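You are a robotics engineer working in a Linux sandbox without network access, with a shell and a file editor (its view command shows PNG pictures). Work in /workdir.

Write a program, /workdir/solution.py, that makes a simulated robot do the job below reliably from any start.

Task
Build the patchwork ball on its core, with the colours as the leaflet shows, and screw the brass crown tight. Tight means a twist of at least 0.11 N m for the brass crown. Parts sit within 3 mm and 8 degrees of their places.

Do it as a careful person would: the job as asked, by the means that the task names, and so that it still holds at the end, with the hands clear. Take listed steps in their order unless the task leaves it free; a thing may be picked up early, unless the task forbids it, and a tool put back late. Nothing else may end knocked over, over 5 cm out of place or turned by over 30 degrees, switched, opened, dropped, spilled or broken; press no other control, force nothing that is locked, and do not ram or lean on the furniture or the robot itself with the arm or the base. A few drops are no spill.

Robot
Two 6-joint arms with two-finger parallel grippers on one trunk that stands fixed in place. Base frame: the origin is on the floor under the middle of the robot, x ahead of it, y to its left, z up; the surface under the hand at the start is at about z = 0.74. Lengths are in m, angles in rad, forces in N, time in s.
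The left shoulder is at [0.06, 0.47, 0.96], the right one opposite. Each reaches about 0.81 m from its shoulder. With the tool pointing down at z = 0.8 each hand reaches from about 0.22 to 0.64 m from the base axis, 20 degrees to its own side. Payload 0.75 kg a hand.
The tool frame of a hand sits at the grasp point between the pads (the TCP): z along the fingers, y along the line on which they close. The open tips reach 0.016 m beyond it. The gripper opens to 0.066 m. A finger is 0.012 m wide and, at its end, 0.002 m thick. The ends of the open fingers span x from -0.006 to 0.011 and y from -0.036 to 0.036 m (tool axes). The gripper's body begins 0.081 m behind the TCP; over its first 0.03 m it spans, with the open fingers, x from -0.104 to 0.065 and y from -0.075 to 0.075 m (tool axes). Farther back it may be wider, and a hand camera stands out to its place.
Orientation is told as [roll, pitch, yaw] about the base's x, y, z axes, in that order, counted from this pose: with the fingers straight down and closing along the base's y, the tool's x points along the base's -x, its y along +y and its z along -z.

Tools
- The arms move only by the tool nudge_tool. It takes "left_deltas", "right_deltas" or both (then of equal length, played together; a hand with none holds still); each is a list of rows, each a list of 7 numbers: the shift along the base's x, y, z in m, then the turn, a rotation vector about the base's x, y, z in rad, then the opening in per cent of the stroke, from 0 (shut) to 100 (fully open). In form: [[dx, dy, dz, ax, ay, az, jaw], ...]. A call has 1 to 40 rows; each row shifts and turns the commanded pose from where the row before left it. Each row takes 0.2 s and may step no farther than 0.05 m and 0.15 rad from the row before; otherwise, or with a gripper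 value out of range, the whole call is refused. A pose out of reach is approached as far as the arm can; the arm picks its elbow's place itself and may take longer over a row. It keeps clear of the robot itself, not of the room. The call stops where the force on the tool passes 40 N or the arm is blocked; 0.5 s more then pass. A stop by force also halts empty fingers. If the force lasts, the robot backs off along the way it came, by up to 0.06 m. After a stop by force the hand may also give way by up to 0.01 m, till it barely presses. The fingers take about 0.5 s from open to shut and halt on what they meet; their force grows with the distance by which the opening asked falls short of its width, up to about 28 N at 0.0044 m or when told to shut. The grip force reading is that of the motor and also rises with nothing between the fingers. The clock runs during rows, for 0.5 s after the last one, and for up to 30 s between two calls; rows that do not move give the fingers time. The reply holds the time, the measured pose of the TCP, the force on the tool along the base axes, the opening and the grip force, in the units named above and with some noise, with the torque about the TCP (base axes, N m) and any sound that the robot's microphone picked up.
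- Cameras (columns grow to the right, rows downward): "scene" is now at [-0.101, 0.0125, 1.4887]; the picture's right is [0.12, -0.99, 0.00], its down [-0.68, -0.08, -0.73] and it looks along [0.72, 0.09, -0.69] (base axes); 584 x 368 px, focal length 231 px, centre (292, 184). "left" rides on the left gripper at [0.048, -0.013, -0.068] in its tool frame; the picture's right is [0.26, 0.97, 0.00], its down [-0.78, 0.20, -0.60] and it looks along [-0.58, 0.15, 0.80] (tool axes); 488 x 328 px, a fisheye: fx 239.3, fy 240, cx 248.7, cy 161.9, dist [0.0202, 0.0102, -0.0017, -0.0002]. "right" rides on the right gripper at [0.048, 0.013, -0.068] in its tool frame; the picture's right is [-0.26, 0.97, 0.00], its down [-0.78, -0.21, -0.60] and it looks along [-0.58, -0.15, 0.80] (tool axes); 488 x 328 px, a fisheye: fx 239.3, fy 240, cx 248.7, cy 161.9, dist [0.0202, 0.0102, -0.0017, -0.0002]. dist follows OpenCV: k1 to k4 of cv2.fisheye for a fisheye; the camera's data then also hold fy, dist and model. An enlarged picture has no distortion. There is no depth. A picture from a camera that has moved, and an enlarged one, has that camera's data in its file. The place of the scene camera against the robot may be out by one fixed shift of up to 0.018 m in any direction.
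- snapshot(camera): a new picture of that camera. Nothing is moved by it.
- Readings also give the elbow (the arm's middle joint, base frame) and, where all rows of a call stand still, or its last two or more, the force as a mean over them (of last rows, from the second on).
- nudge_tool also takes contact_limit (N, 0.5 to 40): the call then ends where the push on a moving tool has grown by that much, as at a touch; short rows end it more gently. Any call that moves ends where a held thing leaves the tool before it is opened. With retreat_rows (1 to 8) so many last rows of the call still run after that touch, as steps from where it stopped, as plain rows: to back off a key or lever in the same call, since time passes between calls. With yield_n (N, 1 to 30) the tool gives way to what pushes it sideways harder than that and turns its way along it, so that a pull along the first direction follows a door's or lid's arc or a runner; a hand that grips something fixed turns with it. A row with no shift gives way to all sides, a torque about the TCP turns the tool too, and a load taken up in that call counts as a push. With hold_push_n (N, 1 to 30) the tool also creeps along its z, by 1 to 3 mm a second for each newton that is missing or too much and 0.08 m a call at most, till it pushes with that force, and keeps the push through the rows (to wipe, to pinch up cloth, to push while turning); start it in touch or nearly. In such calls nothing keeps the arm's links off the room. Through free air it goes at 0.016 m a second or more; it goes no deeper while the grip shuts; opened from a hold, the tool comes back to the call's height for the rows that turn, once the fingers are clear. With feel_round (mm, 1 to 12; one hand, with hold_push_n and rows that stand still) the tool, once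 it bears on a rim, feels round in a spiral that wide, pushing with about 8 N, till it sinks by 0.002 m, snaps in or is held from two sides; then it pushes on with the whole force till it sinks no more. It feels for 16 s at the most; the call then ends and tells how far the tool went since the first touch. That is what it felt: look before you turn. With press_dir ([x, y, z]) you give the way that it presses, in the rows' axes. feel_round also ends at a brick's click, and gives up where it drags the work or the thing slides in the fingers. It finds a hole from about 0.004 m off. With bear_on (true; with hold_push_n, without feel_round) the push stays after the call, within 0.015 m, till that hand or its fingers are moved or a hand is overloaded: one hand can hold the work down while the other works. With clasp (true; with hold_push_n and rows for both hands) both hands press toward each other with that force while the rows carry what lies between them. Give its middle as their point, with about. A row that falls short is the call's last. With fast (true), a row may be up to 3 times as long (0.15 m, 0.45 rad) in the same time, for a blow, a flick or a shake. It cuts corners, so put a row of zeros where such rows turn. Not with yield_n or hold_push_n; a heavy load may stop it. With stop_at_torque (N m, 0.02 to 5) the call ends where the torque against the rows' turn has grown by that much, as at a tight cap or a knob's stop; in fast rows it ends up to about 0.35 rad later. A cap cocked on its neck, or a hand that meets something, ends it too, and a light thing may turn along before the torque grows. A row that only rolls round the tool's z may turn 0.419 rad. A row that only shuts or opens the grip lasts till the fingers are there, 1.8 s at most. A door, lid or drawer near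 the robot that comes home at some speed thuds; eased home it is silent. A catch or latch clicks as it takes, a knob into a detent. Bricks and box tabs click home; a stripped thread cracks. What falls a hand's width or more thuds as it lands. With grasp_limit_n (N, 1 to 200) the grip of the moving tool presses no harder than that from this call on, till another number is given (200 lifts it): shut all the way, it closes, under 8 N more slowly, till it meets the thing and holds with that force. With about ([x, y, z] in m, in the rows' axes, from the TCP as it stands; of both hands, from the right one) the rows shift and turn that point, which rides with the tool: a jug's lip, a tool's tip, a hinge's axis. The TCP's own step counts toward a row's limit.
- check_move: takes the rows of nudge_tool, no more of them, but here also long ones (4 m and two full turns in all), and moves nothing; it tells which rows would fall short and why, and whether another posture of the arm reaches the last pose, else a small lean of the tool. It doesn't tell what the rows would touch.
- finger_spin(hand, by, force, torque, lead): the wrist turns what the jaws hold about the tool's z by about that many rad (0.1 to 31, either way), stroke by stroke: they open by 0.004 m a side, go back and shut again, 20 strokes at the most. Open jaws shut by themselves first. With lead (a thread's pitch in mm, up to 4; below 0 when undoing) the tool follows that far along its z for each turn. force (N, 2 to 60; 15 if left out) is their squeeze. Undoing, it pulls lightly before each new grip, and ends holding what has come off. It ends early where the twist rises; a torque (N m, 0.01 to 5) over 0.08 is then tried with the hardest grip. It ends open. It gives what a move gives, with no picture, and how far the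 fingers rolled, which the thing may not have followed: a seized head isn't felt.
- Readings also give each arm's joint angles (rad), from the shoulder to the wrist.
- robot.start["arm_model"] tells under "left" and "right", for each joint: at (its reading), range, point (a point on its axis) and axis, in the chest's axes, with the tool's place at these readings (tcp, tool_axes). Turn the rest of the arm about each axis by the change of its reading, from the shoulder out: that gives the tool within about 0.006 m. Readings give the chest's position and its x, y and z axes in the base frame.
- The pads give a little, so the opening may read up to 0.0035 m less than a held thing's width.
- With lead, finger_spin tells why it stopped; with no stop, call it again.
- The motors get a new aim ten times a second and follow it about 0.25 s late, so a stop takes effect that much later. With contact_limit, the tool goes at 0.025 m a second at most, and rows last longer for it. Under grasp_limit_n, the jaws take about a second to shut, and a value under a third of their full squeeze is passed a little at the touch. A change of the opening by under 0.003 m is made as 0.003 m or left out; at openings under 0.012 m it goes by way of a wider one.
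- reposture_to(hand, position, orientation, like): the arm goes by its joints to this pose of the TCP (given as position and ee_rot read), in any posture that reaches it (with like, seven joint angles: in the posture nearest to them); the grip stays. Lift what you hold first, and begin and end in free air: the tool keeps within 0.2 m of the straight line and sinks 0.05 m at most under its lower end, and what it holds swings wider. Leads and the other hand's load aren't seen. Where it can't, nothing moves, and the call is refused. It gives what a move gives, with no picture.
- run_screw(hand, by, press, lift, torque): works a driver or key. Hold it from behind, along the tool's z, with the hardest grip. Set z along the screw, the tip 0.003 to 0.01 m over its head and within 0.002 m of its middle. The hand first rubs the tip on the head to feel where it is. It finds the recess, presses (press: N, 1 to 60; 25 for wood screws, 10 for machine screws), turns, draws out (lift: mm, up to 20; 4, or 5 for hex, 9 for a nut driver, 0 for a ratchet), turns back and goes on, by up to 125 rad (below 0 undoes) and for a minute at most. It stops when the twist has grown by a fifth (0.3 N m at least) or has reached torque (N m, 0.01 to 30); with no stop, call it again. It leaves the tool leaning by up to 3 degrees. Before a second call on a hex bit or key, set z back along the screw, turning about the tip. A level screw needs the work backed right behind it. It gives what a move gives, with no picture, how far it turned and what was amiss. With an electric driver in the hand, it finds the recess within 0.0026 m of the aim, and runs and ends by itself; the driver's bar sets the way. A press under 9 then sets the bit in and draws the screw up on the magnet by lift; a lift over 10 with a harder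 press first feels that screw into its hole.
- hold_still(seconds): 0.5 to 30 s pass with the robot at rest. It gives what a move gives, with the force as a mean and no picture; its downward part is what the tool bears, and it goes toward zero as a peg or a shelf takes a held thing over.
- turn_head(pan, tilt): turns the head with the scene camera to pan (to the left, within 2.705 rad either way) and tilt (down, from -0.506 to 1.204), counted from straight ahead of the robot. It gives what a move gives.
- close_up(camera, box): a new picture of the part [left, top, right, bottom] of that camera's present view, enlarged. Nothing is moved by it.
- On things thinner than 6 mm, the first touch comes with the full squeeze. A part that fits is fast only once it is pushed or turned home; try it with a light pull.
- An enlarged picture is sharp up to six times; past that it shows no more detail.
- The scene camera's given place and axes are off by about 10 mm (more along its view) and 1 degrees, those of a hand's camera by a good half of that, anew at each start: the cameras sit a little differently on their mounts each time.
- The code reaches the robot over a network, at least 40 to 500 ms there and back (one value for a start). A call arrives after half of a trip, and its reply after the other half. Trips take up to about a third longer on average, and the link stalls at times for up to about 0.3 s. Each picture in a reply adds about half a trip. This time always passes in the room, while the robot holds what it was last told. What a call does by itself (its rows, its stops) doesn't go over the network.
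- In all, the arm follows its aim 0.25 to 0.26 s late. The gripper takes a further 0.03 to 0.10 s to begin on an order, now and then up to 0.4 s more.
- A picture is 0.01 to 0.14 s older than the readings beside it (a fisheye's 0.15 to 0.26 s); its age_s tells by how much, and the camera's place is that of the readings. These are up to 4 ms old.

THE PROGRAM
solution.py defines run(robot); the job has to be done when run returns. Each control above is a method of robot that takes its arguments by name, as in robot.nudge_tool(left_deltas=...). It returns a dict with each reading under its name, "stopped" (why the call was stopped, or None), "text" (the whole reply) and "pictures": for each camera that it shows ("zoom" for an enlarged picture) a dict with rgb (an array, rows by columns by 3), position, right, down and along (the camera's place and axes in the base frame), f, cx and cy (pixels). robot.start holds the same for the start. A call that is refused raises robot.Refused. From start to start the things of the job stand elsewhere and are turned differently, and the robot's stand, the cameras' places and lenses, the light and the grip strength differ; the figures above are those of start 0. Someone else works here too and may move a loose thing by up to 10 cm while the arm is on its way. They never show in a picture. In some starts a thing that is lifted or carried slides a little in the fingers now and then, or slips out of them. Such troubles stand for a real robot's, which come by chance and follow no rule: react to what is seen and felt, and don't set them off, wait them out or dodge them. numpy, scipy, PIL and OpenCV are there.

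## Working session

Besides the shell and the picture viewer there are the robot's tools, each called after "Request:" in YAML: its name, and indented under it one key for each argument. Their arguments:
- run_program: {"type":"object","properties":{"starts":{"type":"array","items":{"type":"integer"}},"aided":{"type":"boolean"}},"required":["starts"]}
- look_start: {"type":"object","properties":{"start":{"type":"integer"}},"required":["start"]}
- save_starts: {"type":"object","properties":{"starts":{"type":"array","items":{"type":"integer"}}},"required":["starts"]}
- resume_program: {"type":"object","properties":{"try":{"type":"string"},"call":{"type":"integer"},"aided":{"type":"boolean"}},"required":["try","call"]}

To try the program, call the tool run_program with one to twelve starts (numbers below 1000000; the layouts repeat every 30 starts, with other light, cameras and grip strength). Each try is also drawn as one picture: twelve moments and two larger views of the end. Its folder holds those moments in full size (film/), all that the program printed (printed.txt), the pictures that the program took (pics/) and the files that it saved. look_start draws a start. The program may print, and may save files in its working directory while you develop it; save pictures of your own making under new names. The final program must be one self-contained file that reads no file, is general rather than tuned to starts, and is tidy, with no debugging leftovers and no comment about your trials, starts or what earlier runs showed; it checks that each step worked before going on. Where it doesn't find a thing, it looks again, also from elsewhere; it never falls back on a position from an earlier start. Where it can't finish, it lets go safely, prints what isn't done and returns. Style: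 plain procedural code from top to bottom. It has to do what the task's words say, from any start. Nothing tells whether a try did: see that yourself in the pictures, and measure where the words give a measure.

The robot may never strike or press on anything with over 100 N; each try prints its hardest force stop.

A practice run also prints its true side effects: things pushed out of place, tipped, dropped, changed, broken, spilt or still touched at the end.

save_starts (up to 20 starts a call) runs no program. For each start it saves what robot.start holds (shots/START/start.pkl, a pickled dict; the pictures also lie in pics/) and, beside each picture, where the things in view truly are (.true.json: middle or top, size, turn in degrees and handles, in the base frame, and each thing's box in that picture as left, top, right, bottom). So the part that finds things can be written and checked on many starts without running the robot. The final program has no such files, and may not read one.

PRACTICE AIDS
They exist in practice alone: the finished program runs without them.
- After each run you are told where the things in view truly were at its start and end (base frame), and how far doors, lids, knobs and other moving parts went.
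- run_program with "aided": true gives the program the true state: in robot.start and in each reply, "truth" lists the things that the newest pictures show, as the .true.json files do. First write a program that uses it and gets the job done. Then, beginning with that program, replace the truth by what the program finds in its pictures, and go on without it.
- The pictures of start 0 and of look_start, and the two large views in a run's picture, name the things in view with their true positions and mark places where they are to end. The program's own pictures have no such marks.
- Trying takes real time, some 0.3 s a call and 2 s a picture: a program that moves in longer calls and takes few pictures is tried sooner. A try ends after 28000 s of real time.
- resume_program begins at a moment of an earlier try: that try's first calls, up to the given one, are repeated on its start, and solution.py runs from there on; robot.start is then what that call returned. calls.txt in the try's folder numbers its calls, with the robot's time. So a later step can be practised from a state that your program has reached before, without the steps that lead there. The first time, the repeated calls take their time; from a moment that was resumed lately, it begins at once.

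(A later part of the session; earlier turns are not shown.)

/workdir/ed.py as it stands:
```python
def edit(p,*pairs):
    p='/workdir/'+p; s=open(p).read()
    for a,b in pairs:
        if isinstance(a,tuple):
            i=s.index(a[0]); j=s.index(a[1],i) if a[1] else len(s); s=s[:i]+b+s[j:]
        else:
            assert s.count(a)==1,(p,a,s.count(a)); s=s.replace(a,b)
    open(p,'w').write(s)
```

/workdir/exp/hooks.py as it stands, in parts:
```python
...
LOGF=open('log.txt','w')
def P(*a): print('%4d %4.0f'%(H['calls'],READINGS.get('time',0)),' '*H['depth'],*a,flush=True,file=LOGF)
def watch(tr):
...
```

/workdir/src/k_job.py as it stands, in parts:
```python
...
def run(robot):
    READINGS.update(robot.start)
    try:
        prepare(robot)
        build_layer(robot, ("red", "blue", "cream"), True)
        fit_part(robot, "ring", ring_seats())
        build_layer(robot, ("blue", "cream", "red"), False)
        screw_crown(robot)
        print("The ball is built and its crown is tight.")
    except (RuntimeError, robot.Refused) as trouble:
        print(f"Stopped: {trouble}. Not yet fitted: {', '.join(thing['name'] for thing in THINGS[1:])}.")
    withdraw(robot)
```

```bash
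cd /workdir && cat src/h_planning.py
```

```text
# ---------------------------------------------------------------- keeping clear, and choosing grips

FIXTURES = []  # solids that stay where they are
STANDOFF = 0.06
SPARE_OPENING = 0.016
RELEASE_OPENING = 0.008


def hand_points(width):
    """Points on the fingers, the gripper's body, its camera and the wrist, in the tool frame."""
    points = []
    for z in (16, 12, 7, 0, -10, -20, -32, -45, -57, -69):
        t = min(1.1, (16 - z) / 61)
        points += [(x, side * (width / MM / 2 + y), z) for side in (-1, 1) for y in (6.5 * t, 2.05 + 28 * t)
                   for x in np.linspace(-2.4 - 22.6 * t, 7.4 + 12.1 * t, 3)]
    points += [(x, y, -81) for x in np.linspace(-104, 65, 9) for y in np.linspace(-75, 75, 8)]
    points += [(x, y, -111) for x in (-104, 65) for y in np.linspace(-75, 75, 8)]
    points += [(x, y, -68) for x in (36, 60) for y in (-25, 0, 25)]
    return np.vstack([points, lathe([(60, -111), (55, -140), (50, -170), (50, -200)], 12)]) * MM


def padded(part, margin):
    return dict(part, planes=part["planes"] - [0, 0, 0, margin])


def obstacles(*ignored):
    """The solids to keep clear of, with some more room around things that only the scene camera has seen."""
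    solids = list(FIXTURES)
    for thing in THINGS:
        if thing["pose"] is not None and not any(thing is other for other in ignored):
            solids += [padded(part, 0.15 * thing["doubt"]) for part in moved(thing["kind"]["bulk"], thing["pose"])]
    return solids


def clearance(T, points, solids):
    """The least room left around points of the tool frame; the farther from the tips, the more they need."""
    need = np.clip(0.001 + 0.04 * (0.016 - points[:, 2]), 0.001, 0.005)
    points = apply(T, points)
    room = (points[:, 2] - TABLE - need).min()
    for part in solids:
        if norm(part["middle"] - T[:3, 3]) < part["radius"] + 0.23:
            near = ((points - part["middle"]) ** 2).sum(1) < (part["radius"] + 0.03) ** 2
            if near.any():
                gaps = (points[near] @ part["planes"][:, :3].T + part["planes"][:, 3]).max(1)
                room = min(room, (gaps - need[near]).min())
    return room


def strain(hand, T):
    """A cost that grows near the ends of the arm's range, and is infinite beyond them."""
    q = inverse(hand, T)
    if q is None:
        return np.inf
    motors = q - ARM[hand]["offset"]
    spare = min(HIGHEST[1] - motors[1], (motors[2] - 0.4) / 3, (motors[4] - 0.12) / 2, (2.3 - abs(motors[3])) / 3,
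                (HIGHEST[5] - 0.05 - abs(motors[5])) / 2, 1.9 - motors[4], 2.7 - motors[2])
    return np.inf if spare < 0.01 else 5 * max(0, 0.12 - spare)


def lean(T):
    return np.arccos(np.clip(-T[2, 2], -1, 1))


def standoff(hand, T, share=1.0):
    """A pose on the way in to T: back along the fingers, but more upright where the arm is nearly straight."""
    if strain(hand, T @ shift(z=-STANDOFF)) < 0.4:
        return T @ shift(z=-STANDOFF * share)
    return shift(z=0.6 * STANDOFF * share) @ T @ shift(z=-0.5 * STANDOFF * share)


def reach_cost(hand, T, width, solids):
    """What it costs to come in to a grip at T and to lift from there."""
    cost = 0
    way = [T, shift(z=0.04) @ T] + [standoff(hand, T, share) for share in (1, 0.5, 0.25)]
    for pose in way[:3]:
        cost = max(cost, strain(hand, pose))
        if cost == np.inf:
            return cost
    points, room = hand_points(min(FULL_OPENING, width + SPARE_OPENING)), 1
    for pose in way:
        room = min(room, clearance(pose, points, solids))
        if room < 0:
            return np.inf
    return cost + 100 * max(0, 0.002 - room)


def level_pose(thing):
    """A thing's pose, raised by as much as it seems to be sunk in the table."""
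    return shift(z=max(0, -underside(thing))) @ thing["pose"]


def ways_to_pick(thing, grips=None):
    """The (cost, hand, grip) by which a thing can be taken, the best first; grips that have missed cost more."""
    pose, solids, ways = level_pose(thing), obstacles(thing), []
    for grip in grips or thing["kind"]["grips"]:
        T = pose @ grip["pose"]
        if lean(T) < 62 * DEG:
            cost = grip["cost"] + lean(T) + 0.3 * thing.get("missed", []).count(grip["width"])
            ways += [(cost + strain(hand, T), hand, grip) for hand in SIDE]
    for cost, hand, grip in sorted(ways, key=score_of):
        cost += reach_cost(hand, pose @ grip["pose"], grip["width"], solids)
        if cost < np.inf:
            yield cost, hand, grip


def seat_pose(seat, grip):
    """Where a part belongs on the core; a round part's turn is counted from the grip on it."""
    if seat["hole"][0]:
        return seat["pose"]
    side = grip["pose"][:2, 3] if norm(grip["pose"][:2, 3]) > 0.02 else grip["pose"][:2, 1]
    return seat["pose"] @ about_z(-np.arctan2(side[1], side[0]))


def way_to_seat(hand, grip, seats, solids):
    """The best (cost, seat, drop) for a thing in that grip: it is let go as low as the fingers fit."""
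    best, points = (np.inf, None, None), hand_points(grip["width"] + RELEASE_OPENING)
    for seat in seats:
        T = core()["pose"] @ seat_pose(seat, grip) @ grip["pose"]
        if lean(T) > seat["lean"]:
            continue
        cost = max(strain(hand, shift(z=height) @ T) for height in (0, seat["entry"] + 0.02)) + 0.5 * lean(T)
        if cost < best[0]:
            for height in seat["drops"]:
                if len(seat["drops"]) > 1 and clearance(shift(z=height) @ T, points, solids) < 0:
                    break
                best = min(best, (cost + 40 * height, seat, height), key=score_of)
    return best


def plan_fitting(things, seats):
    """The best (thing, hand, grip) that leads straight from the table to a seat, or None."""
    best, solids = (np.inf, None), obstacles()
    for thing in things:
        for cost, hand, grip in ways_to_pick(thing):
            if cost > best[0] or grip["cost"] > 1:
                break
            best = min(best, (cost + way_to_seat(hand, grip, seats, solids)[0], (thing, hand, grip)), key=score_of)
    return best[1]


def cells_of(places):
    return ((places[..., :2] - MAP[0, 0]) / CELL).round().astype(np.int32)


def distance_map(solids):
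    """For each map cell, how far it is from the footprints of the solids."""
    free = np.ones(MAP.shape[:2], np.uint8)
    for part in solids:
        cv2.fillConvexPoly(free, cv2.convexHull(cells_of(part["corners"])[:, ::-1].copy()), 0)
    return cv2.distanceTransform(free, cv2.DIST_L2, 5) * CELL


def free_spots(hand, thing):
    """Places on the table, handy for that arm, that leave room around a thing and for the core's way."""
    points = MAP
    room = np.minimum(distance_map(obstacles(thing)), cv2.distanceTransform(SCENE["table"], cv2.DIST_L2, 5) * CELL - 0.05)
    for place in [core()["pose"][:2, 3], *SCENE["core's way"][::3]]:
        room = np.minimum(room, norm(points - place, axis=2) - 0.1)
    room -= thing["kind"]["radius"]
    merit = np.minimum(room, 0.06) - 0.3 * abs(norm(points - shoulder(hand)[:2], axis=2) - 0.4) - 0.03 * abs(points[..., 1])
    merit[(room < 0.01) | (points[..., 0] < 0.24 + thing["kind"]["radius"])] = -np.inf
    spots = []
    while len(spots) < 4 and merit.max() > -np.inf:
        spots.append(points[np.unravel_index(merit.argmax(), merit.shape)])
        merit[norm(points - spots[-1], axis=2) < 0.06] = -np.inf
    return spots


def ways_to_table(hand, grip, spots, stances, solids):
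    """The ways to set down a thing in that grip, the best first, as (cost, pose, the pose into which it rolls)."""
    ways, solids = [], [padded(part, 0.008) for part in solids]
    for order, stance in enumerate(stances):
        if lean(stance @ grip["pose"]) < 62 * DEG:
            for rank, spot in enumerate(spots):
                for place in (shift(*spot) @ about_z(angle * DEG) for angle in range(0, 360, 30)):
                    pose = shift(z=0.001) @ place @ stance
                    cost = 0.5 * order + 0.2 * rank + lean(pose @ grip["pose"]) + strain(hand, pose @ grip["pose"])
                    ways.append((cost + 0.1 * abs(wrap(heading(pose) - np.pi)), pose, place @ stances[0]))
    for cost, pose, rest in sorted(ways, key=score_of):
        if cost < np.inf and reach_cost(hand, pose @ grip["pose"], grip["width"] - 0.006, solids) < np.inf:
            yield cost, pose, rest


def stances_for(thing):
    """How a thing may be let go on the table so that it ends as it is needed; a segment rolls onto its dome."""
    if thing["kind"] is not KINDS["segment"]:
        return [ON_TABLE]
    lower = "seats" in thing and thing["seats"][0]["pose"][2, 2] < 0
    angles = (124, 150, 175, 100, 80) if lower else (0, 15, 30, 42)
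    return [lying(SEGMENT, SEGMENT_MIDDLE, (np.sin(angle * DEG), 0, -np.cos(angle * DEG))) for angle in angles]


def plan_setting_down(hand, thing, stances):
    """The pose in which to let go of the load: if it can be, one from which its way to the seat goes on."""
    spots, wanted = free_spots(hand, thing), stances_for(thing)
    ways = list(islice(ways_to_table(hand, thing["grip"], spots, stances, obstacles()), 30))
    for _, pose, rest in ways:
        resting = dict(thing, pose=rest, doubt=0.004)
        if abs(rest[2] - wanted[0][2])[:3].max() > 0.3:
            if plan_moving(resting, wanted):
                return pose
        elif "seats" not in thing or plan_fitting([resting], thing["seats"]):
            return pose
    if ways:
        return ways[0][1]
    pose = shift(*spots[0]) @ DOWN @ inv(thing["grip"]["pose"])
    return shift(z=TABLE + 0.002 - min(apply(pose, corners_of(thing["kind"]["bulk"]))[:, 2].min(), -0.016)) @ pose


def plan_moving(thing, stances):
    """The best (hand, grip) by which a thing can be set down at a handy spot, or None."""
    best, solids = (np.inf, None), obstacles(thing)
    spots = {hand: free_spots(hand, thing) for hand in SIDE}
    for count, (cost, hand, grip) in enumerate(ways_to_pick(thing)):
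        if cost > best[0] or (count > 10 and best[1]):
            break
        cost += next(ways_to_table(hand, grip, spots[hand], stances, solids), [np.inf])[0]
        best = min(best, (cost, (hand, grip)), key=score_of)
    return best[1]


def plan_core_way():
    """The cheapest way, as map points, on which to slide the core to where both hands reach all round it."""
    if not core()["kind"]["grips"]:
        return core()["pose"][None, :2, 3]
    points = MAP[::2, ::2]
    far = [norm(points - shoulder(hand)[:2], axis=2) for hand in SIDE]
    fixed, loose = distance_map(FIXTURES)[::2, ::2], distance_map(obstacles(core())[len(FIXTURES):])[::2, ::2]
    fixed = np.minimum(fixed, cv2.distanceTransform(SCENE["table"], cv2.DIST_L2, 5)[::2, ::2] * CELL - 0.02)
    toll = 1 + 30 * ramp(fixed, 0.075, 0.06) + 3 * ramp(fixed, 0.11, 0.07) + 4 * ramp(loose, 0.09, 0.07)
    toll += 30 * ramp(np.minimum(*far), 0.67, 0.72) + 1000 * (fixed < 0.06)
    graph = grid_to_graph(toll)
    start = norm(points - core()["pose"][:2, 3], axis=2).argmin()
    costs, previous = dijkstra(graph, indices=start, return_predecessors=True)
    unfit = 60 * np.maximum(0, np.maximum(*far) - 0.525) + 60 * np.maximum(0, 0.26 - points[..., 0])
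    unfit += 0.6 * ramp(loose, 0.11, 0.07) + 1.5 * ramp(fixed, 0.11, 0.06)
    cells = [(2 * CELL * costs + unfit.ravel()).argmin()]
    while cells[-1] != start:
        cells.append(previous[cells[-1]])
    return points.reshape(-1, 2)[cells[::-1]]


def grid_to_graph(toll):
    index = np.arange(toll.size).reshape(toll.shape)
    inner, links = index[2:-2, 2:-2].ravel(), []
    for step in [(a, b) for a in range(-2, 3) for b in range(-2, 3) if np.gcd(a, b) == 1]:
        neighbours = inner + step[0] * toll.shape[1] + step[1]
        links.append([toll.ravel()[neighbours] * norm(step), inner, neighbours])
    weights, sources, targets = np.hstack(links)
    return csr_matrix((weights, (sources.astype(int), targets.astype(int))), shape=(toll.size, toll.size))


def plan_slide(way):
    """The (hand, grip, end) for the longest straight pull along the way, or None."""
    start, solids = core()["pose"], obstacles(core())
    room = distance_map(solids)
    least = min(0.068, room[tuple(cells_of(start[:3, 3]))] - CELL)
    ways = list(ways_to_pick(core()))
    for end in way[norm(way - start[:2, 3], axis=1) < 0.16][:0:-1]:
        stops = start[:2, 3] + np.linspace(0, 1, 9)[:, None] * (end - start[:2, 3])
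        if room[tuple(cells_of(stops).T)].min() < least:
            continue
        for _, hand, grip in ways:
            poses = [shift(*stop - start[:2, 3]) @ start @ grip["pose"] for stop in stops[::-2]]
            if lean(poses[0]) > 24 * DEG and all(reach_cost(hand, T, grip["width"], solids) < np.inf for T in poses):
                return hand, grip, end
    return None


def raised(hand, T, height):
    """The pose lifted to at least that height, and drawn toward the shoulder as far as the arm needs."""
    inward = (shoulder(hand) - T[:3, 3]) * [1, 1, 0]
    for pull in np.arange(0, 0.4, 0.02):
        pose = frame(pull * inward + UP * max(0, height - T[2, 3])) @ T
        q = inverse(hand, pose)
        if q is not None and (q[2] > 0.45 or height <= T[2, 3]):
            return pose
    return T


def route(hand, goal):
    """Joint angles that lead up, across and down to a pose, no higher than is needed to pass over everything."""
    load = ARM[hand].get("load")
    points, start = hand_points(FULL_OPENING), tool(hand)
    solids = [padded(part, -0.025) if part["radius"] > 0.5 else part for part in obstacles()]  # walls have room to spare
    if load:
        points = np.vstack([points, apply(inv(load["grip"]["pose"]), corners_of(load["kind"]["bulk"]))])
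    for height in TABLE + np.arange(0.22 if core().get("doubt", 1) > 0.02 else 0.04, 0.32, 0.03):
        first, last = raised(hand, start, height), raised(hand, goal, height)
        a, b = inverse(hand, first), inverse(hand, last)
        across = np.linspace(a, b, int(abs(b - a).max() / 0.1 + abs(b - a)[:3].max() / 0.04) + 2)
        need = np.clip(0.5 * norm(first[:2, 3] - last[:2, 3]) + 0.03 * abs(b - a).max(), 0.004, 0.018)
        if all(clearance(forward(hand, q), points, solids) > need for q in across):
            break
    up = straight(hand, start, first) + [a] if height > start[2, 3] else []
    down = [b] + straight(hand, last, goal) if height > goal[2, 3] else []
    return [q for q in up + [b] + down if q is not None]
```

```bash
cd /workdir && cat src/i_looking.py
```

```text
# ---------------------------------------------------------------- moving about and looking

def park(robot, hand):
    goal = shift(0.3, 0.55 * SIDE[hand], 1.08) @ DOWN
    if norm(difference(goal, tool(hand))[:3]) > 0.06:
        follow(robot, hand, route(hand, goal))


def travel(robot, hand, goal):
    park(robot, "left" if hand == "right" else "right")
    return follow(robot, hand, route(hand, goal), rest=1)


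def glide(robot, hand, goal, stride=0.02, **options):
    path = [q for q in straight(hand, tool(hand), goal) if q is not None]
    return follow(robot, hand, path, stride, rest=1, **options)


def scene_view(robot):
    """The whole table, pieced together from enlarged pictures of the scene camera."""
    for hand in SIDE:
        park(robot, hand)
    READINGS.update(robot.turn_head(pan=0, tilt=0.9))
    rows, columns = SCENE["picture"]["rgb"].shape[:2]
    width = int(min(0.6 * SCENE["picture"]["f"], columns / 3))
    height = round(width * rows / columns)
    tiles = [[robot.close_up(camera="scene", box=[left, top, left + width, top + height])["pictures"]["zoom"]
              for left in range(columns // 2 - 3 * width // 2, columns // 2 + width, width)]
             for top in (rows // 2 - height, rows // 2)]
    picture = dict(tiles[0][0], rgb=np.vstack([np.hstack([tile["rgb"] for tile in row]) for row in tiles]))
    SCENE.setdefault("stated", stated_camera(picture))
    return as_view(picture, SCENE.setdefault("eye", SCENE["stated"]))


def find_all(robot, things, count):
    """Look for lost things with the scene camera, then with the hands' cameras, until enough of them are known."""
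    def enough():
        return sum(thing["pose"] is not None for thing in things) >= count

    places = [(hand, np.array([x, y * SIDE[hand], TABLE])) for hand in SIDE
              for x, y in ((0.3, 0.12), (0.6, 0.12), (0.6, 0.42), (0.35, 0.5))]
    for hand, place in [("head", None), *places, ("head", None)]:
        if enough():
            return
        if hand == "head":
            view = scene_view(robot)
            SCENE.setdefault("table", table_top(view, colours(view)))
        elif go_facing(robot, hand, place, 0, 0, 0.24):
            view = close_view(robot, hand, place, 0.2)
        else:
            continue
        find_missing(view, cv2.erode(SCENE["table"], np.ones((9, 9))))
    if not enough():
        raise RuntimeError(f"the {things[0]['name']} part can't be found")


def refind_core(robot):
    """Look for the core, with all that is on it, around the place where it stood."""
    kind, last, core()["doubt"] = core()["kind"], core()["pose"], 0.025
    view = scene_view(robot)
    part, _ = cut_out(view, view["tones"], apply(last, kind["middle"]), 0.22, 384)
    score, pose = best_fit(part, kind, [last @ about_z(angle * DEG) for angle in (0, -15, 15)], 0.12, STANDING, None, 8)
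    if score > 0.3:
        core()["pose"] = upright(pose)
    elif kind is KINDS["core"]:
        lose(core())
        find_all(robot, [core()], 1)


def along_ray(eye_pose, ray, height):
    direction = eye_pose[:3, :3] @ ray
    return eye_pose[:3, 3] + direction * (height - eye_pose[2, 3]) / direction[2]


def measured(thing, pose):
    """Take over a hand camera's measurement, and correct the scene camera's place with it."""
    def misfits(step):
        eye_pose = displaced(SCENE["stated"], step)
        misses = [(along_ray(eye_pose, ray, point[2]) - point)[:2] / 0.003 for ray, point in SCENE["marks"]]
        return np.concatenate([miss / (1 + miss @ miss / 9) ** 0.4 for miss in misses] + [step / 0.015])

    thing.update(pose=upright(pose) if thing is core() else pose, doubt=0.004)
    if "ray" in thing:
        SCENE["marks"].append((thing.pop("ray"), middle(thing)))
        SCENE["eye"] = displaced(SCENE["stated"], least_squares(misfits, np.zeros(6), x_scale=0.01).x)
        for other in THINGS:
            if "ray" in other:
                other["pose"] = frame(along_ray(SCENE["eye"], other["ray"], middle(other)[2]) - middle(other)) @ other["pose"]


def lose(thing):
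    thing["pose"] = None
    thing.pop("ray", None)
    thing.pop("grip", None)


def view_of(robot, hand, kind, pose, reach):
    """An enlarged view of a thing, which knows what stands in its way, and the mask of the thing's colours."""
    centre = apply(pose, kind["middle"])
    view = close_view(robot, hand, centre, kind["radius"] + reach + 0.004)
    view["screens"] += [(thing["kind"]["shape"], thing["pose"]) for thing in THINGS
                        if thing["pose"] is not None and thing["pose"] is not pose and norm(middle(thing) - centre) < 0.15]
    load = ARM[hand].get("load")
    if load and load["kind"] is not kind:
        view["screens"].append((load["kind"]["shape"], held_pose(hand)))
    return view, None if kind is core()["kind"] else colour_mask(view, kind["shape"], pose, kind["middle"], 0.5 * reach)


def look_at(robot, hand, thing):
    """Measure a thing that stands on something; tell whether it is still about there."""
    kind, guess, reach = thing["kind"], thing["pose"], thing["doubt"] + 0.006
    view, mask = view_of(robot, hand, kind, guess, reach)
    poses = [displaced(guess, [0, 0, 0, 0, 0, angle * DEG], kind["middle"]) for angle in (0, -9, 9)]
    score, pose = best_fit(view, kind, poses, reach, STANDING, mask)
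    if score < 0.55 and thing is not core():
        fits = [(score, pose), *any_way_up(view, kind, middle(thing), mask)]
        leaning = [fit(view, kind["shape"], start, start, LEANING, kind["middle"], mask) for _, start in fits]
        score, pose = max(fits + [(score - 0.04, pose) for score, pose in leaning], key=score_of)
    if score > 0.42:
        period = kind["period"] * DEG
        measured(thing, pose @ about_z(-period * round(heading(inv(guess) @ pose) / period)))
    elif thing is core():
        refind_core(robot)
    else:
        SCENE["refuted"].append(middle(thing))
        lose(thing)
    return score > 0.42


def visit(robot, thing):
    """Measure a thing with the nearer hand's camera; tell whether it was there."""
    hand = "left" if middle(thing)[1] > 0 else "right"
    return go_facing(robot, hand, middle(thing), 0, 0, 0.06 + thing["kind"]["radius"]) and look_at(robot, hand, thing)


def held_pose(hand):
    return tool(hand) @ inv(ARM[hand]["load"]["grip"]["pose"])


def look_in_hand(robot, hand):
    """Measure how the load sits in the fingers; tell whether it was made out."""
    thing = ARM[hand]["load"]
    kind, guess = thing["kind"], held_pose(hand)
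    view, mask = view_of(robot, hand, kind, guess, 0.008)
    spread = [0.004] * 3 + [0.1] * 3
    score, pose = max(fit(view, kind["shape"], guess, guess, spread, kind["middle"], mask, (3, 2, 1.5, 1, 1)),
                      best_fit(view, kind, [guess], 0.005, spread, mask, 2), key=score_of)
    if score < 0.53:
        swings = [tool(hand) @ shift(z=0.01 + slip) @ about_y(swing * DEG) @ about_x(roll * DEG) @ shift(z=-0.01)
                  @ inv(thing["grip"]["pose"])
                  for swing in range(-50, 51, 10) for slip, roll in ((0, 0), (0.005, 0), (0, 18), (0, -18))]
        score, pose = max((score, pose), best_fit(view, kind, swings, 0.012, spread, mask), key=score_of)
    if score > 0.4:
        thing["grip"] = dict(thing["grip"], pose=inv(pose) @ tool(hand))
    return score > 0.4


def go_facing(robot, hand, point, spin, roll, distance):
    """Face a point from as nearly above as the arm allows; tell whether there was a way."""
    bearing = np.arctan2(*(point - shoulder(hand))[1::-1])
    for extra in np.arange(0, 0.3, 0.03):
        for tilt in np.arange(15, 66, 5) * DEG:
            T = (frame(point) @ about_z(bearing) @ about_x(roll * DEG) @ about_y(-tilt) @ about_z(spin * DEG) @ DOWN
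                 @ shift(z=-distance - extra))
            if strain(hand, T) < 0.3 and clearance(T, hand_points(FULL_OPENING), obstacles()) > 0.015:
                travel(robot, hand, T)
                return True
    return False


def sight_core(robot, hand, reach):
    """Measure the bare core freely, and learn the arm's errors from it."""
    guess = core()["pose"]
    view = close_view(robot, hand, apply(guess, 0.07 * UP), 0.085 + reach / 2)
    poses = [shift(z=reach * height) @ guess @ about_z(angle * DEG) for height in (0, -0.3, 0.3) for angle in (0, -8, 8)]
    score, pose = best_fit(view, core()["kind"], poses, reach, [0.02] * 3 + [0.1] * 3, None)
    if score > 0.5:
        SIGHTINGS.append((hand, motor_angles(hand), inv(eye(hand)) @ pose, len(SITES) - 1))
        calibrate()
        core().update(pose=site_pose(SITES[-1]), doubt=0.004)
    return score > 0.5


def new_site():
    SITES.append(np.r_[core()["pose"][:2, 3], heading(core()["pose"])])


def study_core(robot, hands, views):
    """Let the hands look at the core from several sides; tell whether it was seen and stayed where it was."""
    new_site()
    for hand in hands:
        for spin, roll in views:
            first = not any(sighting[0] == hand for sighting in SIGHTINGS)
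            place = apply(core()["pose"], CORE_PIVOT)
            if go_facing(robot, hand, place, spin, roll, 0.13 if first else 0.1):
                if not sight_core(robot, hand, 0.06 if first else 0.03):
                    refind_core(robot)
                    if norm(apply(core()["pose"], CORE_PIVOT) - place) > 0.04:
                        return False
    core()["pose"] = site_pose(SITES[-1])
    return any(sighting[3] == len(SITES) - 1 for sighting in SIGHTINGS)
```

```bash
cd /workdir && python3 - <<'EOF'
from ed import edit
edit('src/k_job.py',("except (RuntimeError, robot.Refused) as trouble:","except Exception as trouble:"))
edit('exp/hooks.py',("def P(*a): print(","import builtins\ndef print(*a,**k):\n    builtins.print(*a,**k)\n    if __import__('sys').exc_info()[1]: P('CRASH',*[l.strip().split('\\n')[0][-40:] for l in traceback.format_tb(__import__('sys').exc_info()[2])[-3:]],*a)\ndef P(*a): builtins.print("))
EOF
echo "" > exp/x0.py; python3 build.py exp/hooks.py exp/x0.py && OMP_NUM_THREADS=1 timeout 200 python3 mock.py "[14]" | tail -3; cat sumr.py
```

```text
14 14s (bluR0) pullR29>43,-5 pullL24>29,0 | redL14/12 redL0/48 bluL14/12 bluL0/48 creL14/12 creL14/12 rinR4/39 bluR0/24 bluR0/30 creR0/24 (creR40*) creR0/24 redR0/28 redR0/28 (croL30) croL0/5
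import sys,glob,re
for d in sorted(glob.glob('/workdir/runs/%s*'%sys.argv[1])):
    L=open(d+'/log.txt').read().splitlines(); c=lambda w:sum(w in l for l in L)
    fin=[l for l in L if 'FINAL' in l or 'CRASH' in l]
    print(d.split('/')[-1],'stages',c('CHECKPOINT'),'takes',c('TAKE'),'gripF',c('grip False'),'down',c('SET DOWN'),'thrN',c('threaded None'),'insN',c('INSPECT None'),'press',c('PRESS'),'surv',c('found'),'stops',c('!!'),'moved',c('~~'),open(d+'/printed.txt').read()[-130:].strip())
    for l in fin: print('    ',l[:200])
```

Request:
run_program:
  starts: [14,16,18,20,21,22,26,28,32,33]
  aided: true

```text
start 14: the program ran to its end; ended at 1335 s after 588 calls; force stops 0; side effects: none; picture: runs/055_start14/film.png
truly, at the start (base frame, m): ball core stand middle [0.591, -0.056, 0.81], turned 70.0 degrees; red ball segment middle [0.437, 0.179, 0.773], turned -169.0 degrees; blue ball segment middle [0.541, 0.117, 0.773], turned -169.0 degrees; cream ball segment middle [0.422, 0.257, 0.773], turned -169.0 degrees; red ball segment middle [0.511, 0.274, 0.773], turned -169.0 degrees; blue ball segment middle [0.526, 0.196, 0.773], turned -169.0 degrees; cream ball segment middle [0.452, 0.1, 0.773], turned -169.0 degrees; blue ball segment middle [0.626, -0.491, 0.761], turned 32.0 degrees; cream ball segment middle [0.684, -0.182, 0.761], turned -112.0 degrees; red ball segment middle [0.467, -0.244, 0.761], turned -150.0 degrees; blue ball segment middle [0.406, -0.088, 0.761], turned 70.0 degrees; cream ball segment middle [0.484, -0.361, 0.761], turned -3.0 degrees; red ball segment middle [0.342, -0.37, 0.761], turned 120.0 degrees; gold braid ring middle [0.669, -0.331, 0.768], turned -97.0 degrees; brass crown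 middle [0.651, 0.155, 0.756], turned 9.0 degrees; segment peg board middle [0.495, 0.19, 0.757], turned -79.0 degrees
truly, at the end (base frame, m): ball core stand middle [0.282, 0.006, 0.81], turned 28.0 degrees; red ball segment middle [0.254, 0.024, 0.797], turned 148.0 degrees; blue ball segment middle [0.312, 0.021, 0.797], turned 28.0 degrees; cream ball segment middle [0.28, -0.028, 0.797], turned -94.0 degrees; red ball segment middle [0.31, -0.012, 0.797], turned -33.0 degrees; blue ball segment middle [0.253, -0.009, 0.797], turned -154.0 degrees; cream ball segment middle [0.283, 0.039, 0.797], turned 89.0 degrees; blue ball segment middle [0.255, 0.024, 0.849], turned 148.0 degrees; cream ball segment middle [0.252, -0.009, 0.849], turned -153.0 degrees; red ball segment middle [0.284, 0.038, 0.849], turned 87.0 degrees; blue ball segment middle [0.31, -0.012, 0.849], turned -34.0 degrees; cream ball segment middle [0.312, 0.02, 0.849], turned 27.0 degrees; red ball segment middle [0.281, -0.027, 0.849], turned -94.0 degrees; gold braid ring middle [0.282, 0.005, 0.823], turned 151.0 degrees; brass crown middle [0.282, 0.006, 0.886], turned -88.0 degrees
The ball is built and its crown is tight.

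start 16: the program ran to its end; ended at 1371 s after 591 calls; force stops 0; side effects: none; picture: runs/055_start16/film.png
truly, at the start (base frame, m): ball core stand middle [0.538, 0.037, 0.81], turned 66.0 degrees; red ball segment middle [0.47, 0.251, 0.773], turned 180.0 degrees; blue ball segment middle [0.56, 0.17, 0.773], turned 180.0 degrees; cream ball segment middle [0.471, 0.331, 0.773], turned 180.0 degrees; red ball segment middle [0.561, 0.33, 0.773], turned 180.0 degrees; blue ball segment middle [0.56, 0.25, 0.773], turned 180.0 degrees; cream ball segment middle [0.47, 0.171, 0.773], turned 180.0 degrees; blue ball segment middle [0.546, -0.232, 0.761], turned -27.0 degrees; cream ball segment middle [0.509, -0.121, 0.761], turned 110.0 degrees; red ball segment middle [0.32, 0.052, 0.761], turned 96.0 degrees; blue ball segment middle [0.382, -0.059, 0.761], turned -106.0 degrees; cream ball segment middle [0.293, -0.178, 0.761], turned -28.0 degrees; red ball segment middle [0.593, -0.382, 0.761], turned -56.0 degrees; gold braid ring middle [0.664, -0.191, 0.768], turned -84.0 degrees; brass crown middle [0.703, 0.239, 0.756], turned 40.0 degrees; ring rest middle [0.664, -0.191, 0.752], turned -84.0 degrees
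truly, at the end (base frame, m): ball core stand middle [0.289, 0.015, 0.81], turned 45.0 degrees; red ball segment middle [0.265, -0.008, 0.797], turned -137.0 degrees; blue ball segment middle [0.28, 0.047, 0.797], turned 104.0 degrees; cream ball segment middle [0.256, 0.023, 0.797], turned 165.0 degrees; red ball segment middle [0.312, 0.038, 0.797], turned 45.0 degrees; blue ball segment middle [0.297, -0.017, 0.797], turned -76.0 degrees; cream ball segment middle [0.32, 0.006, 0.797], turned -14.0 degrees; blue ball segment middle [0.264, -0.007, 0.849], turned -137.0 degrees; cream ball segment middle [0.296, -0.017, 0.849], turned -78.0 degrees; red ball segment middle [0.257, 0.024, 0.849], turned 164.0 degrees; blue ball segment middle [0.312, 0.038, 0.849], turned 43.0 degrees; cream ball segment middle [0.281, 0.047, 0.849], turned 102.0 degrees; red ball segment middle [0.32, 0.006, 0.849], turned -17.0 degrees; gold braid ring middle [0.288, 0.015, 0.823], turned 2.0 degrees; brass crown middle [0.289, 0.015, 0.886], turned -132.0 degrees
The ball is built and its crown is tight.

start 18: the program ran to its end; ended at 1191 s after 546 calls; force stops 0; side effects: none; picture: runs/055_start18/film.png
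truly, at the start (base frame, m): ball core stand middle [0.458, -0.035, 0.81], turned -122.0 degrees; red ball segment middle [0.368, 0.204, 0.773], turned 176.0 degrees; blue ball segment middle [0.452, 0.117, 0.773], turned 176.0 degrees; cream ball segment middle [0.374, 0.284, 0.773], turned 176.0 degrees; red ball segment middle [0.464, 0.277, 0.773], turned 176.0 degrees; blue ball segment middle [0.458, 0.197, 0.773], turned 176.0 degrees; cream ball segment middle [0.362, 0.124, 0.773], turned 176.0 degrees; blue ball segment middle [0.276, -0.154, 0.761], turned 96.0 degrees; cream ball segment middle [0.585, -0.3, 0.761], turned -22.0 degrees; red ball segment middle [0.466, -0.254, 0.761], turned 173.0 degrees; blue ball segment middle [0.454, -0.162, 0.761], turned 99.0 degrees; cream ball segment middle [0.736, -0.302, 0.761], turned -125.0 degrees; red ball segment middle [0.351, -0.399, 0.761], turned 115.0 degrees; gold braid ring middle [0.629, -0.174, 0.768], turned -89.0 degrees; brass crown middle [0.643, 0.046, 0.756], turned 109.0 degrees; segment peg board middle [0.427, 0.199, 0.757], turned -94.0 degrees
truly, at the end (base frame, m): ball core stand middle [0.275, -0.014, 0.81], turned -161.0 degrees; red ball segment middle [0.307, -0.003, 0.797], turned 20.0 degrees; blue ball segment middle [0.281, 0.018, 0.797], turned 79.0 degrees; cream ball segment middle [0.3, -0.036, 0.797], turned -41.0 degrees; blue ball segment middle [0.269, -0.046, 0.797], turned -101.0 degrees; cream ball segment middle [0.25, 0.008, 0.797], turned 139.0 degrees; blue ball segment middle [0.244, -0.024, 0.849], turned -161.0 degrees; cream ball segment middle [0.282, 0.018, 0.849], turned 79.0 degrees; red ball segment middle [0.25, 0.007, 0.849], turned 139.0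 degrees; blue ball segment middle [0.306, -0.003, 0.849], turned 20.0 degrees; cream ball segment middle [0.268, -0.047, 0.849], turned -100.0 degrees; red ball segment middle [0.3, -0.035, 0.849], turned -39.0 degrees; gold braid ring middle [0.275, -0.015, 0.823], turned 71.0 degrees; brass crown middle [0.275, -0.014, 0.886], turned 75.0 degrees
The ball is built and its crown is tight.

start 20: the program ran to its end; ended at 1748 s after 877 calls; force stops 0; side effects: none; picture: runs/055_start20/film.png
truly, at the start (base frame, m): ball core stand middle [0.641, 0.135, 0.81], turned 175.0 degrees; red ball segment middle [0.376, 0.375, 0.773], turned 164.0 degrees; blue ball segment middle [0.441, 0.274, 0.773], turned 164.0 degrees; cream ball segment middle [0.398, 0.452, 0.773], turned 164.0 degrees; red ball segment middle [0.484, 0.428, 0.773], turned 164.0 degrees; blue ball segment middle [0.463, 0.351, 0.773], turned 164.0 degrees; cream ball segment middle [0.355, 0.298, 0.773], turned 164.0 degrees; blue ball segment middle [0.534, 0.108, 0.761], turned 169.0 degrees; cream ball segment middle [0.34, -0.151, 0.761], turned 5.0 degrees; red ball segment middle [0.514, -0.26, 0.761], turned -17.0 degrees; blue ball segment middle [0.426, 0.13, 0.761], turned -13.0 degrees; cream ball segment middle [0.395, -0.049, 0.761], turned -12.0 degrees; red ball segment middle [0.654, -0.283, 0.761], turned -50.0 degrees; gold braid ring middle [0.588, -0.13, 0.768], turned -84.0 degrees; brass crown middle [0.675, 0.369, 0.756], turned 97.0 degrees; segment peg board middle [0.433, 0.359, 0.757], turned -106.0 degrees
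truly, at the end (base frame, m): ball core stand middle [0.304, 0.007, 0.81], turned 146.0 degrees; red ball segment middle [0.277, 0.026, 0.797], turned 144.0 degrees; blue ball segment middle [0.274, -0.007, 0.797], turned -156.0 degrees; cream ball segment middle [0.307, 0.04, 0.797], turned 85.0 degrees; red ball segment middle [0.332, -0.011, 0.797], turned -34.0 degrees; blue ball segment middle [0.334, 0.021, 0.797], turned 25.0 degrees; cream ball segment middle [0.274, -0.006, 0.849], turned -155.0 degrees; blue ball segment middle [0.277, 0.026, 0.849], turned 145.0 degrees; cream ball segment middle [0.301, -0.026, 0.797], turned -97.0 degrees; red ball segment middle [0.307, 0.04, 0.849], turned 85.0 degrees; blue ball segment middle [0.331, -0.012, 0.849], turned -35.0 degrees; cream ball segment middle [0.334, 0.021, 0.849], turned 24.0 degrees; red ball segment middle [0.302, -0.026, 0.849], turned -95.0 degrees; gold braid ring middle [0.304, 0.007, 0.823], turned 65.0 degrees; brass crown middle [0.304, 0.007, 0.886], turned 5.0 degrees; segment peg board middle [0.43, 0.36, 0.757], turned -106.0 degrees
The ball is built and its crown is tight.

start 21: the program ran to its end; ended at 1339 s after 634 calls; force stops 0; side effects: none; picture: runs/055_start21/film.png
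truly, at the start (base frame, m): ball core stand middle [0.611, 0.081, 0.81], turned 168.0 degrees; red ball segment middle [0.452, 0.348, 0.773], turned -163.0 degrees; blue ball segment middle [0.562, 0.299, 0.773], turned -163.0 degrees; cream ball segment middle [0.429, 0.425, 0.773], turned -163.0 degrees; red ball segment middle [0.515, 0.451, 0.773], turned -163.0 degrees; blue ball segment middle [0.538, 0.375, 0.773], turned -163.0 degrees; cream ball segment middle [0.476, 0.272, 0.773], turned -163.0 degrees; blue ball segment middle [0.338, -0.068, 0.761], turned -150.0 degrees; cream ball segment middle [0.426, -0.039, 0.761], turned -41.0 degrees; red ball segment middle [0.462, 0.085, 0.761], turned -38.0 degrees; blue ball segment middle [0.349, -0.165, 0.761], turned 170.0 degrees; cream ball segment middle [0.43, -0.189, 0.761], turned -9.0 degrees; red ball segment middle [0.528, -0.272, 0.761], turned 120.0 degrees; gold braid ring middle [0.619, -0.091, 0.768], turned -106.0 degrees; brass crown middle [0.706, 0.286, 0.756], turned 157.0 degrees; segment peg board middle [0.509, 0.366, 0.757], turned -73.0 degrees
truly, at the end (base frame, m): ball core stand middle [0.304, 0.011, 0.81], turned 138.0 degrees; red ball segment middle [0.328, -0.012, 0.797], turned -45.0 degrees; blue ball segment middle [0.335, 0.02, 0.797], turned 18.0 degrees; cream ball segment middle [0.296, -0.022, 0.797], turned -104.0 degrees; red ball segment middle [0.279, 0.033, 0.797], turned 137.0 degrees; blue ball segment middle [0.272, 0.001, 0.797], turned -164.0 degrees; cream ball segment middle [0.311, 0.043, 0.797], turned 77.0 degrees; blue ball segment middle [0.328, -0.012, 0.849], turned -43.0 degrees; cream ball segment middle [0.272, 0.001, 0.849], turned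 -164.0 degrees; red ball segment middle [0.311, 0.042, 0.849], turned 78.0 degrees; blue ball segment middle [0.28, 0.033, 0.849], turned 137.0 degrees; cream ball segment middle [0.335, 0.02, 0.849], turned 16.0 degrees; red ball segment middle [0.296, -0.022, 0.849], turned -103.0 degrees; gold braid ring middle [0.304, 0.01, 0.823], turned 150.0 degrees; brass crown middle [0.304, 0.011, 0.886], turned 79.0 degrees; segment peg board middle [0.503, 0.37, 0.757], turned -73.0 degrees
The ball is built and its crown is tight.

start 22: the program ran to its end; ended at 1266 s after 604 calls; force stops 0; side effects: none; picture: runs/055_start22/film.png
truly, at the start (base frame, m): ball core stand middle [0.623, 0.145, 0.81], turned 148.0 degrees; red ball segment middle [0.43, 0.384, 0.773], turned 170.0 degrees; blue ball segment middle [0.505, 0.289, 0.773], turned 170.0 degrees; cream ball segment middle [0.444, 0.463, 0.773], turned 170.0 degrees; red ball segment middle [0.532, 0.447, 0.773], turned 170.0 degrees; blue ball segment middle [0.518, 0.368, 0.773], turned 170.0 degrees; cream ball segment middle [0.416, 0.305, 0.773], turned 170.0 degrees; blue ball segment middle [0.435, -0.224, 0.761], turned -43.0 degrees; cream ball segment middle [0.606, -0.231, 0.761], turned -96.0 degrees; red ball segment middle [0.462, 0.028, 0.761], turned 96.0 degrees; blue ball segment middle [0.685, -0.228, 0.761], turned 97.0 degrees; cream ball segment middle [0.383, 0.112, 0.761], turned -134.0 degrees; red ball segment middle [0.5, -0.319, 0.761], turned 55.0 degrees; gold braid ring middle [0.596, -0.078, 0.768], turned -108.0 degrees; brass crown middle [0.738, 0.299, 0.756], turned 6.0 degrees; segment peg board middle [0.488, 0.374, 0.757], turned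 -100.0 degrees
truly, at the end (base frame, m): ball core stand middle [0.275, -0.001, 0.81], turned 116.0 degrees; red ball segment middle [0.308, -0.004, 0.797], turned -5.0 degrees; blue ball segment middle [0.256, -0.028, 0.797], turned -124.0 degrees; cream ball segment middle [0.289, -0.031, 0.797], turned -65.0 degrees; red ball segment middle [0.242, 0.002, 0.797], turned 175.0 degrees; blue ball segment middle [0.293, 0.027, 0.797], turned 55.0 degrees; cream ball segment middle [0.261, 0.029, 0.797], turned 115.0 degrees; blue ball segment middle [0.308, -0.005, 0.849], turned -7.0 degrees; cream ball segment middle [0.255, -0.028, 0.849], turned -126.0 degrees; red ball segment middle [0.261, 0.029, 0.849], turned 114.0 degrees; blue ball segment middle [0.242, 0.002, 0.849], turned 175.0 degrees; cream ball segment middle [0.294, 0.026, 0.849], turned 55.0 degrees; red ball segment middle [0.288, -0.031, 0.849], turned -67.0 degrees; gold braid ring middle [0.274, -0.001, 0.823], turned -80.0 degrees; brass crown middle [0.275, -0.001, 0.886], turned -38.0 degrees; segment peg board middle [0.482, 0.375, 0.757], turned -100.0 degrees
The ball is built and its crown is tight.

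start 26: the program ran to its end; ended at 509 s after 236 calls; force stops 13, the hardest at 55 N; side effects: none; picture: runs/055_start26/film.png
truly, at the start (base frame, m): ball core stand middle [0.567, 0.035, 0.81], turned 28.0 degrees; red ball segment middle [0.416, 0.275, 0.773], turned 178.0 degrees; blue ball segment middle [0.503, 0.191, 0.773], turned 178.0 degrees; cream ball segment middle [0.42, 0.354, 0.773], turned 178.0 degrees; red ball segment middle [0.51, 0.351, 0.773], turned 178.0 degrees; blue ball segment middle [0.506, 0.271, 0.773], turned 178.0 degrees; cream ball segment middle [0.413, 0.195, 0.773], turned 178.0 degrees; blue ball segment middle [0.658, -0.388, 0.761], turned -23.0 degrees; cream ball segment middle [0.391, -0.063, 0.761], turned -115.0 degrees; red ball segment middle [0.379, -0.252, 0.761], turned -33.0 degrees; blue ball segment middle [0.478, -0.107, 0.761], turned 92.0 degrees; cream ball segment middle [0.543, -0.337, 0.761], turned 62.0 degrees; red ball segment middle [0.359, -0.369, 0.761], turned -96.0 degrees; gold braid ring middle [0.655, -0.18, 0.768], turned -108.0 degrees; brass crown middle [0.645, 0.324, 0.756], turned -136.0 degrees; segment peg board middle [0.475, 0.272, 0.757], turned -92.0 degrees
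truly, at the end (base frame, m): ball core stand middle [0.297, -0.004, 0.81], turned 30.0 degrees; red ball segment middle [0.415, 0.273, 0.773], turned 154.0 degrees; blue ball segment middle [0.502, 0.185, 0.773], turned 178.0 degrees; cream ball segment middle [0.416, 0.348, 0.773], turned 179.0 degrees; red ball segment middle [0.507, 0.349, 0.773], turned 164.0 degrees; blue ball segment middle [0.504, 0.265, 0.773], turned 179.0 degrees; cream ball segment middle [0.412, 0.188, 0.773], turned 178.0 degrees; blue ball segment middle [0.658, -0.388, 0.761], turned -23.0 degrees; cream ball segment middle [0.36, -0.102, 0.761], turned -98.0 degrees; red ball segment middle [0.379, -0.252, 0.761], turned -33.0 degrees; blue ball segment middle [0.478, -0.107, 0.761], turned 92.0 degrees; cream ball segment middle [0.543, -0.337, 0.761], turned 62.0 degrees; red ball segment middle [0.359, -0.369, 0.761], turned -96.0 degrees; gold braid ring middle [0.655, -0.18, 0.768], turned -108.0 degrees; brass crown middle [0.645, 0.324, 0.756], turned -136.0 degrees
Stopped: the red part couldn't be brought to its place. Not yet fitted: ring, crown, red, blue, cream, red, blue, cream, red, blue, cream, red, blue, cream.

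start 28: the program ran to its end; ended at 1271 s after 611 calls; force stops 0; side effects: none; picture: runs/055_start28/film.png
truly, at the start (base frame, m): ball core stand middle [0.561, -0.123, 0.81], turned -95.0 degrees; red ball segment middle [0.492, 0.106, 0.773], turned -177.0 degrees; blue ball segment middle [0.586, 0.031, 0.773], turned -177.0 degrees; cream ball segment middle [0.487, 0.185, 0.773], turned -177.0 degrees; red ball segment middle [0.577, 0.191, 0.773], turned -177.0 degrees; blue ball segment middle [0.582, 0.111, 0.773], turned -177.0 degrees; cream ball segment middle [0.496, 0.026, 0.773], turned -177.0 degrees; blue ball segment middle [0.505, -0.344, 0.761], turned 145.0 degrees; cream ball segment middle [0.508, -0.575, 0.761], turned 135.0 degrees; red ball segment middle [0.341, -0.065, 0.761], turned 112.0 degrees; blue ball segment middle [0.687, -0.161, 0.761], turned -54.0 degrees; cream ball segment middle [0.437, -0.133, 0.761], turned -40.0 degrees; red ball segment middle [0.349, -0.234, 0.761], turned -94.0 degrees; gold braid ring middle [0.622, -0.357, 0.768], turned -78.0 degrees; brass crown middle [0.281, 0.064, 0.756], turned 9.0 degrees; segment peg board middle [0.551, 0.109, 0.757], turned -87.0 degrees
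truly, at the end (base frame, m): ball core stand middle [0.291, 0.002, 0.81], turned -146.0 degrees; red ball segment middle [0.321, -0.012, 0.797], turned -25.0 degrees; blue ball segment middle [0.263, -0.016, 0.797], turned -148.0 degrees; cream ball segment middle [0.289, 0.035, 0.797], turned 94.0 degrees; red ball segment middle [0.262, 0.017, 0.797], turned 153.0 degrees; blue ball segment middle [0.319, 0.021, 0.797], turned 35.0 degrees; cream ball segment middle [0.293, -0.031, 0.797], turned -86.0 degrees; blue ball segment middle [0.321, -0.011, 0.849], turned -19.0 degrees; cream ball segment middle [0.264, -0.016, 0.849], turned -144.0 degrees; red ball segment middle [0.288, 0.035, 0.849], turned 98.0 degrees; blue ball segment middle [0.261, 0.016, 0.849], turned 157.0 degrees; cream ball segment middle [0.318, 0.021, 0.849], turned 39.0 degrees; red ball segment middle [0.424, -0.097, 0.761], turned -89.0 degrees; gold braid ring middle [0.291, 0.002, 0.823], turned 34.0 degrees; brass crown middle [0.291, 0.002, 0.886], turned -68.0 degrees
The ball is built and its crown is tight.

start 32: the program ran to its end; ended at 1294 s after 602 calls; force stops 0; side effects: none; picture: runs/055_start32/film.png
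truly, at the start (base frame, m): ball core stand middle [0.632, -0.146, 0.81], turned -3.0 degrees; red ball segment middle [0.406, 0.186, 0.773], turned 174.0 degrees; blue ball segment middle [0.487, 0.097, 0.773], turned 174.0 degrees; cream ball segment middle [0.414, 0.266, 0.773], turned 174.0 degrees; red ball segment middle [0.504, 0.256, 0.773], turned 174.0 degrees; blue ball segment middle [0.495, 0.177, 0.773], turned 174.0 degrees; cream ball segment middle [0.397, 0.107, 0.773], turned 174.0 degrees; blue ball segment middle [0.505, -0.545, 0.761], turned -173.0 degrees; cream ball segment middle [0.508, -0.155, 0.761], turned 59.0 degrees; red ball segment middle [0.507, 0.007, 0.761], turned 7.0 degrees; blue ball segment middle [0.455, -0.409, 0.761], turned 47.0 degrees; cream ball segment middle [0.6, -0.375, 0.761], turned -152.0 degrees; red ball segment middle [0.362, -0.203, 0.761], turned 95.0 degrees; gold braid ring middle [0.714, -0.292, 0.768], turned -84.0 degrees; brass crown middle [0.671, 0.134, 0.756], turned 50.0 degrees; segment peg board middle [0.464, 0.18, 0.757], turned -96.0 degrees
truly, at the end (base frame, m): ball core stand middle [0.305, -0.005, 0.81], turned -55.0 degrees; red ball segment middle [0.272, -0.008, 0.797], turned -174.0 degrees; blue ball segment middle [0.291, -0.034, 0.797], turned -115.0 degrees; cream ball segment middle [0.286, 0.022, 0.797], turned 125.0 degrees; red ball segment middle [0.338, -0.003, 0.797], turned 3.0 degrees; blue ball segment middle [0.319, 0.025, 0.797], turned 63.0 degrees; cream ball segment middle [0.323, -0.032, 0.797], turned -57.0 degrees; blue ball segment middle [0.337, -0.002, 0.849], turned 4.0 degrees; cream ball segment middle [0.319, 0.025, 0.849], turned 64.0 degrees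; red ball segment middle [0.323, -0.031, 0.849], turned -56.0 degrees; blue ball segment middle [0.271, -0.006, 0.849], turned -177.0 degrees; cream ball segment middle [0.29, -0.034, 0.849], turned -117.0 degrees; red ball segment middle [0.286, 0.023, 0.849], turned 123.0 degrees; gold braid ring middle [0.305, -0.004, 0.823], turned -52.0 degrees; brass crown middle [0.305, -0.005, 0.886], turned 1.0 degrees
The ball is built and its crown is tight.

start 33: the program ran to its end; ended at 1599 s after 699 calls; force stops 0; side effects: none; picture: runs/055_start33/film.png
truly, at the start (base frame, m): ball core stand middle [0.564, -0.073, 0.81], turned -90.0 degrees; red ball segment middle [0.422, 0.231, 0.773], turned -163.0 degrees; blue ball segment middle [0.531, 0.18, 0.773], turned -163.0 degrees; cream ball segment middle [0.399, 0.308, 0.773], turned -163.0 degrees; red ball segment middle [0.485, 0.333, 0.773], turned -163.0 degrees; blue ball segment middle [0.508, 0.257, 0.773], turned -163.0 degrees; cream ball segment middle [0.445, 0.154, 0.773], turned -163.0 degrees; blue ball segment middle [0.442, 0.042, 0.761], turned -178.0 degrees; cream ball segment middle [0.533, -0.503, 0.761], turned -68.0 degrees; red ball segment middle [0.566, 0.042, 0.761], turned 23.0 degrees; blue ball segment middle [0.674, -0.055, 0.761], turned 5.0 degrees; cream ball segment middle [0.329, -0.055, 0.761], turned 46.0 degrees; red ball segment middle [0.534, -0.19, 0.761], turned 48.0 degrees; gold braid ring middle [0.756, -0.246, 0.768], turned -101.0 degrees; brass crown middle [0.66, 0.068, 0.756], turned -21.0 degrees; segment peg board middle [0.478, 0.248, 0.757], turned -73.0 degrees
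truly, at the end (base frame, m): ball core stand middle [0.293, 0.016, 0.81], turned -114.0 degrees; red ball segment middle [0.26, 0.013, 0.797], turned -175.0 degrees; blue ball segment middle [0.306, 0.047, 0.797], turned 67.0 degrees; cream ball segment middle [0.279, -0.013, 0.849], turned -115.0 degrees; blue ball segment middle [0.28, -0.014, 0.797], turned -114.0 degrees; cream ball segment middle [0.274, 0.043, 0.797], turned 126.0 degrees; blue ball segment middle [0.326, 0.019, 0.849], turned 7.0 degrees; cream ball segment middle [0.313, -0.01, 0.797], turned -54.0 degrees; red ball segment middle [0.312, -0.011, 0.849], turned -55.0 degrees; blue ball segment middle [0.261, 0.013, 0.849], turned -174.0 degrees; cream ball segment middle [0.307, 0.046, 0.849], turned 65.0 degrees; red ball segment middle [0.274, 0.043, 0.849], turned 126.0 degrees; gold braid ring middle [0.294, 0.016, 0.823], turned -70.0 degrees; brass crown middle [0.293, 0.016, 0.886], turned -63.0 degrees
The ball is built and its crown is tight.
```

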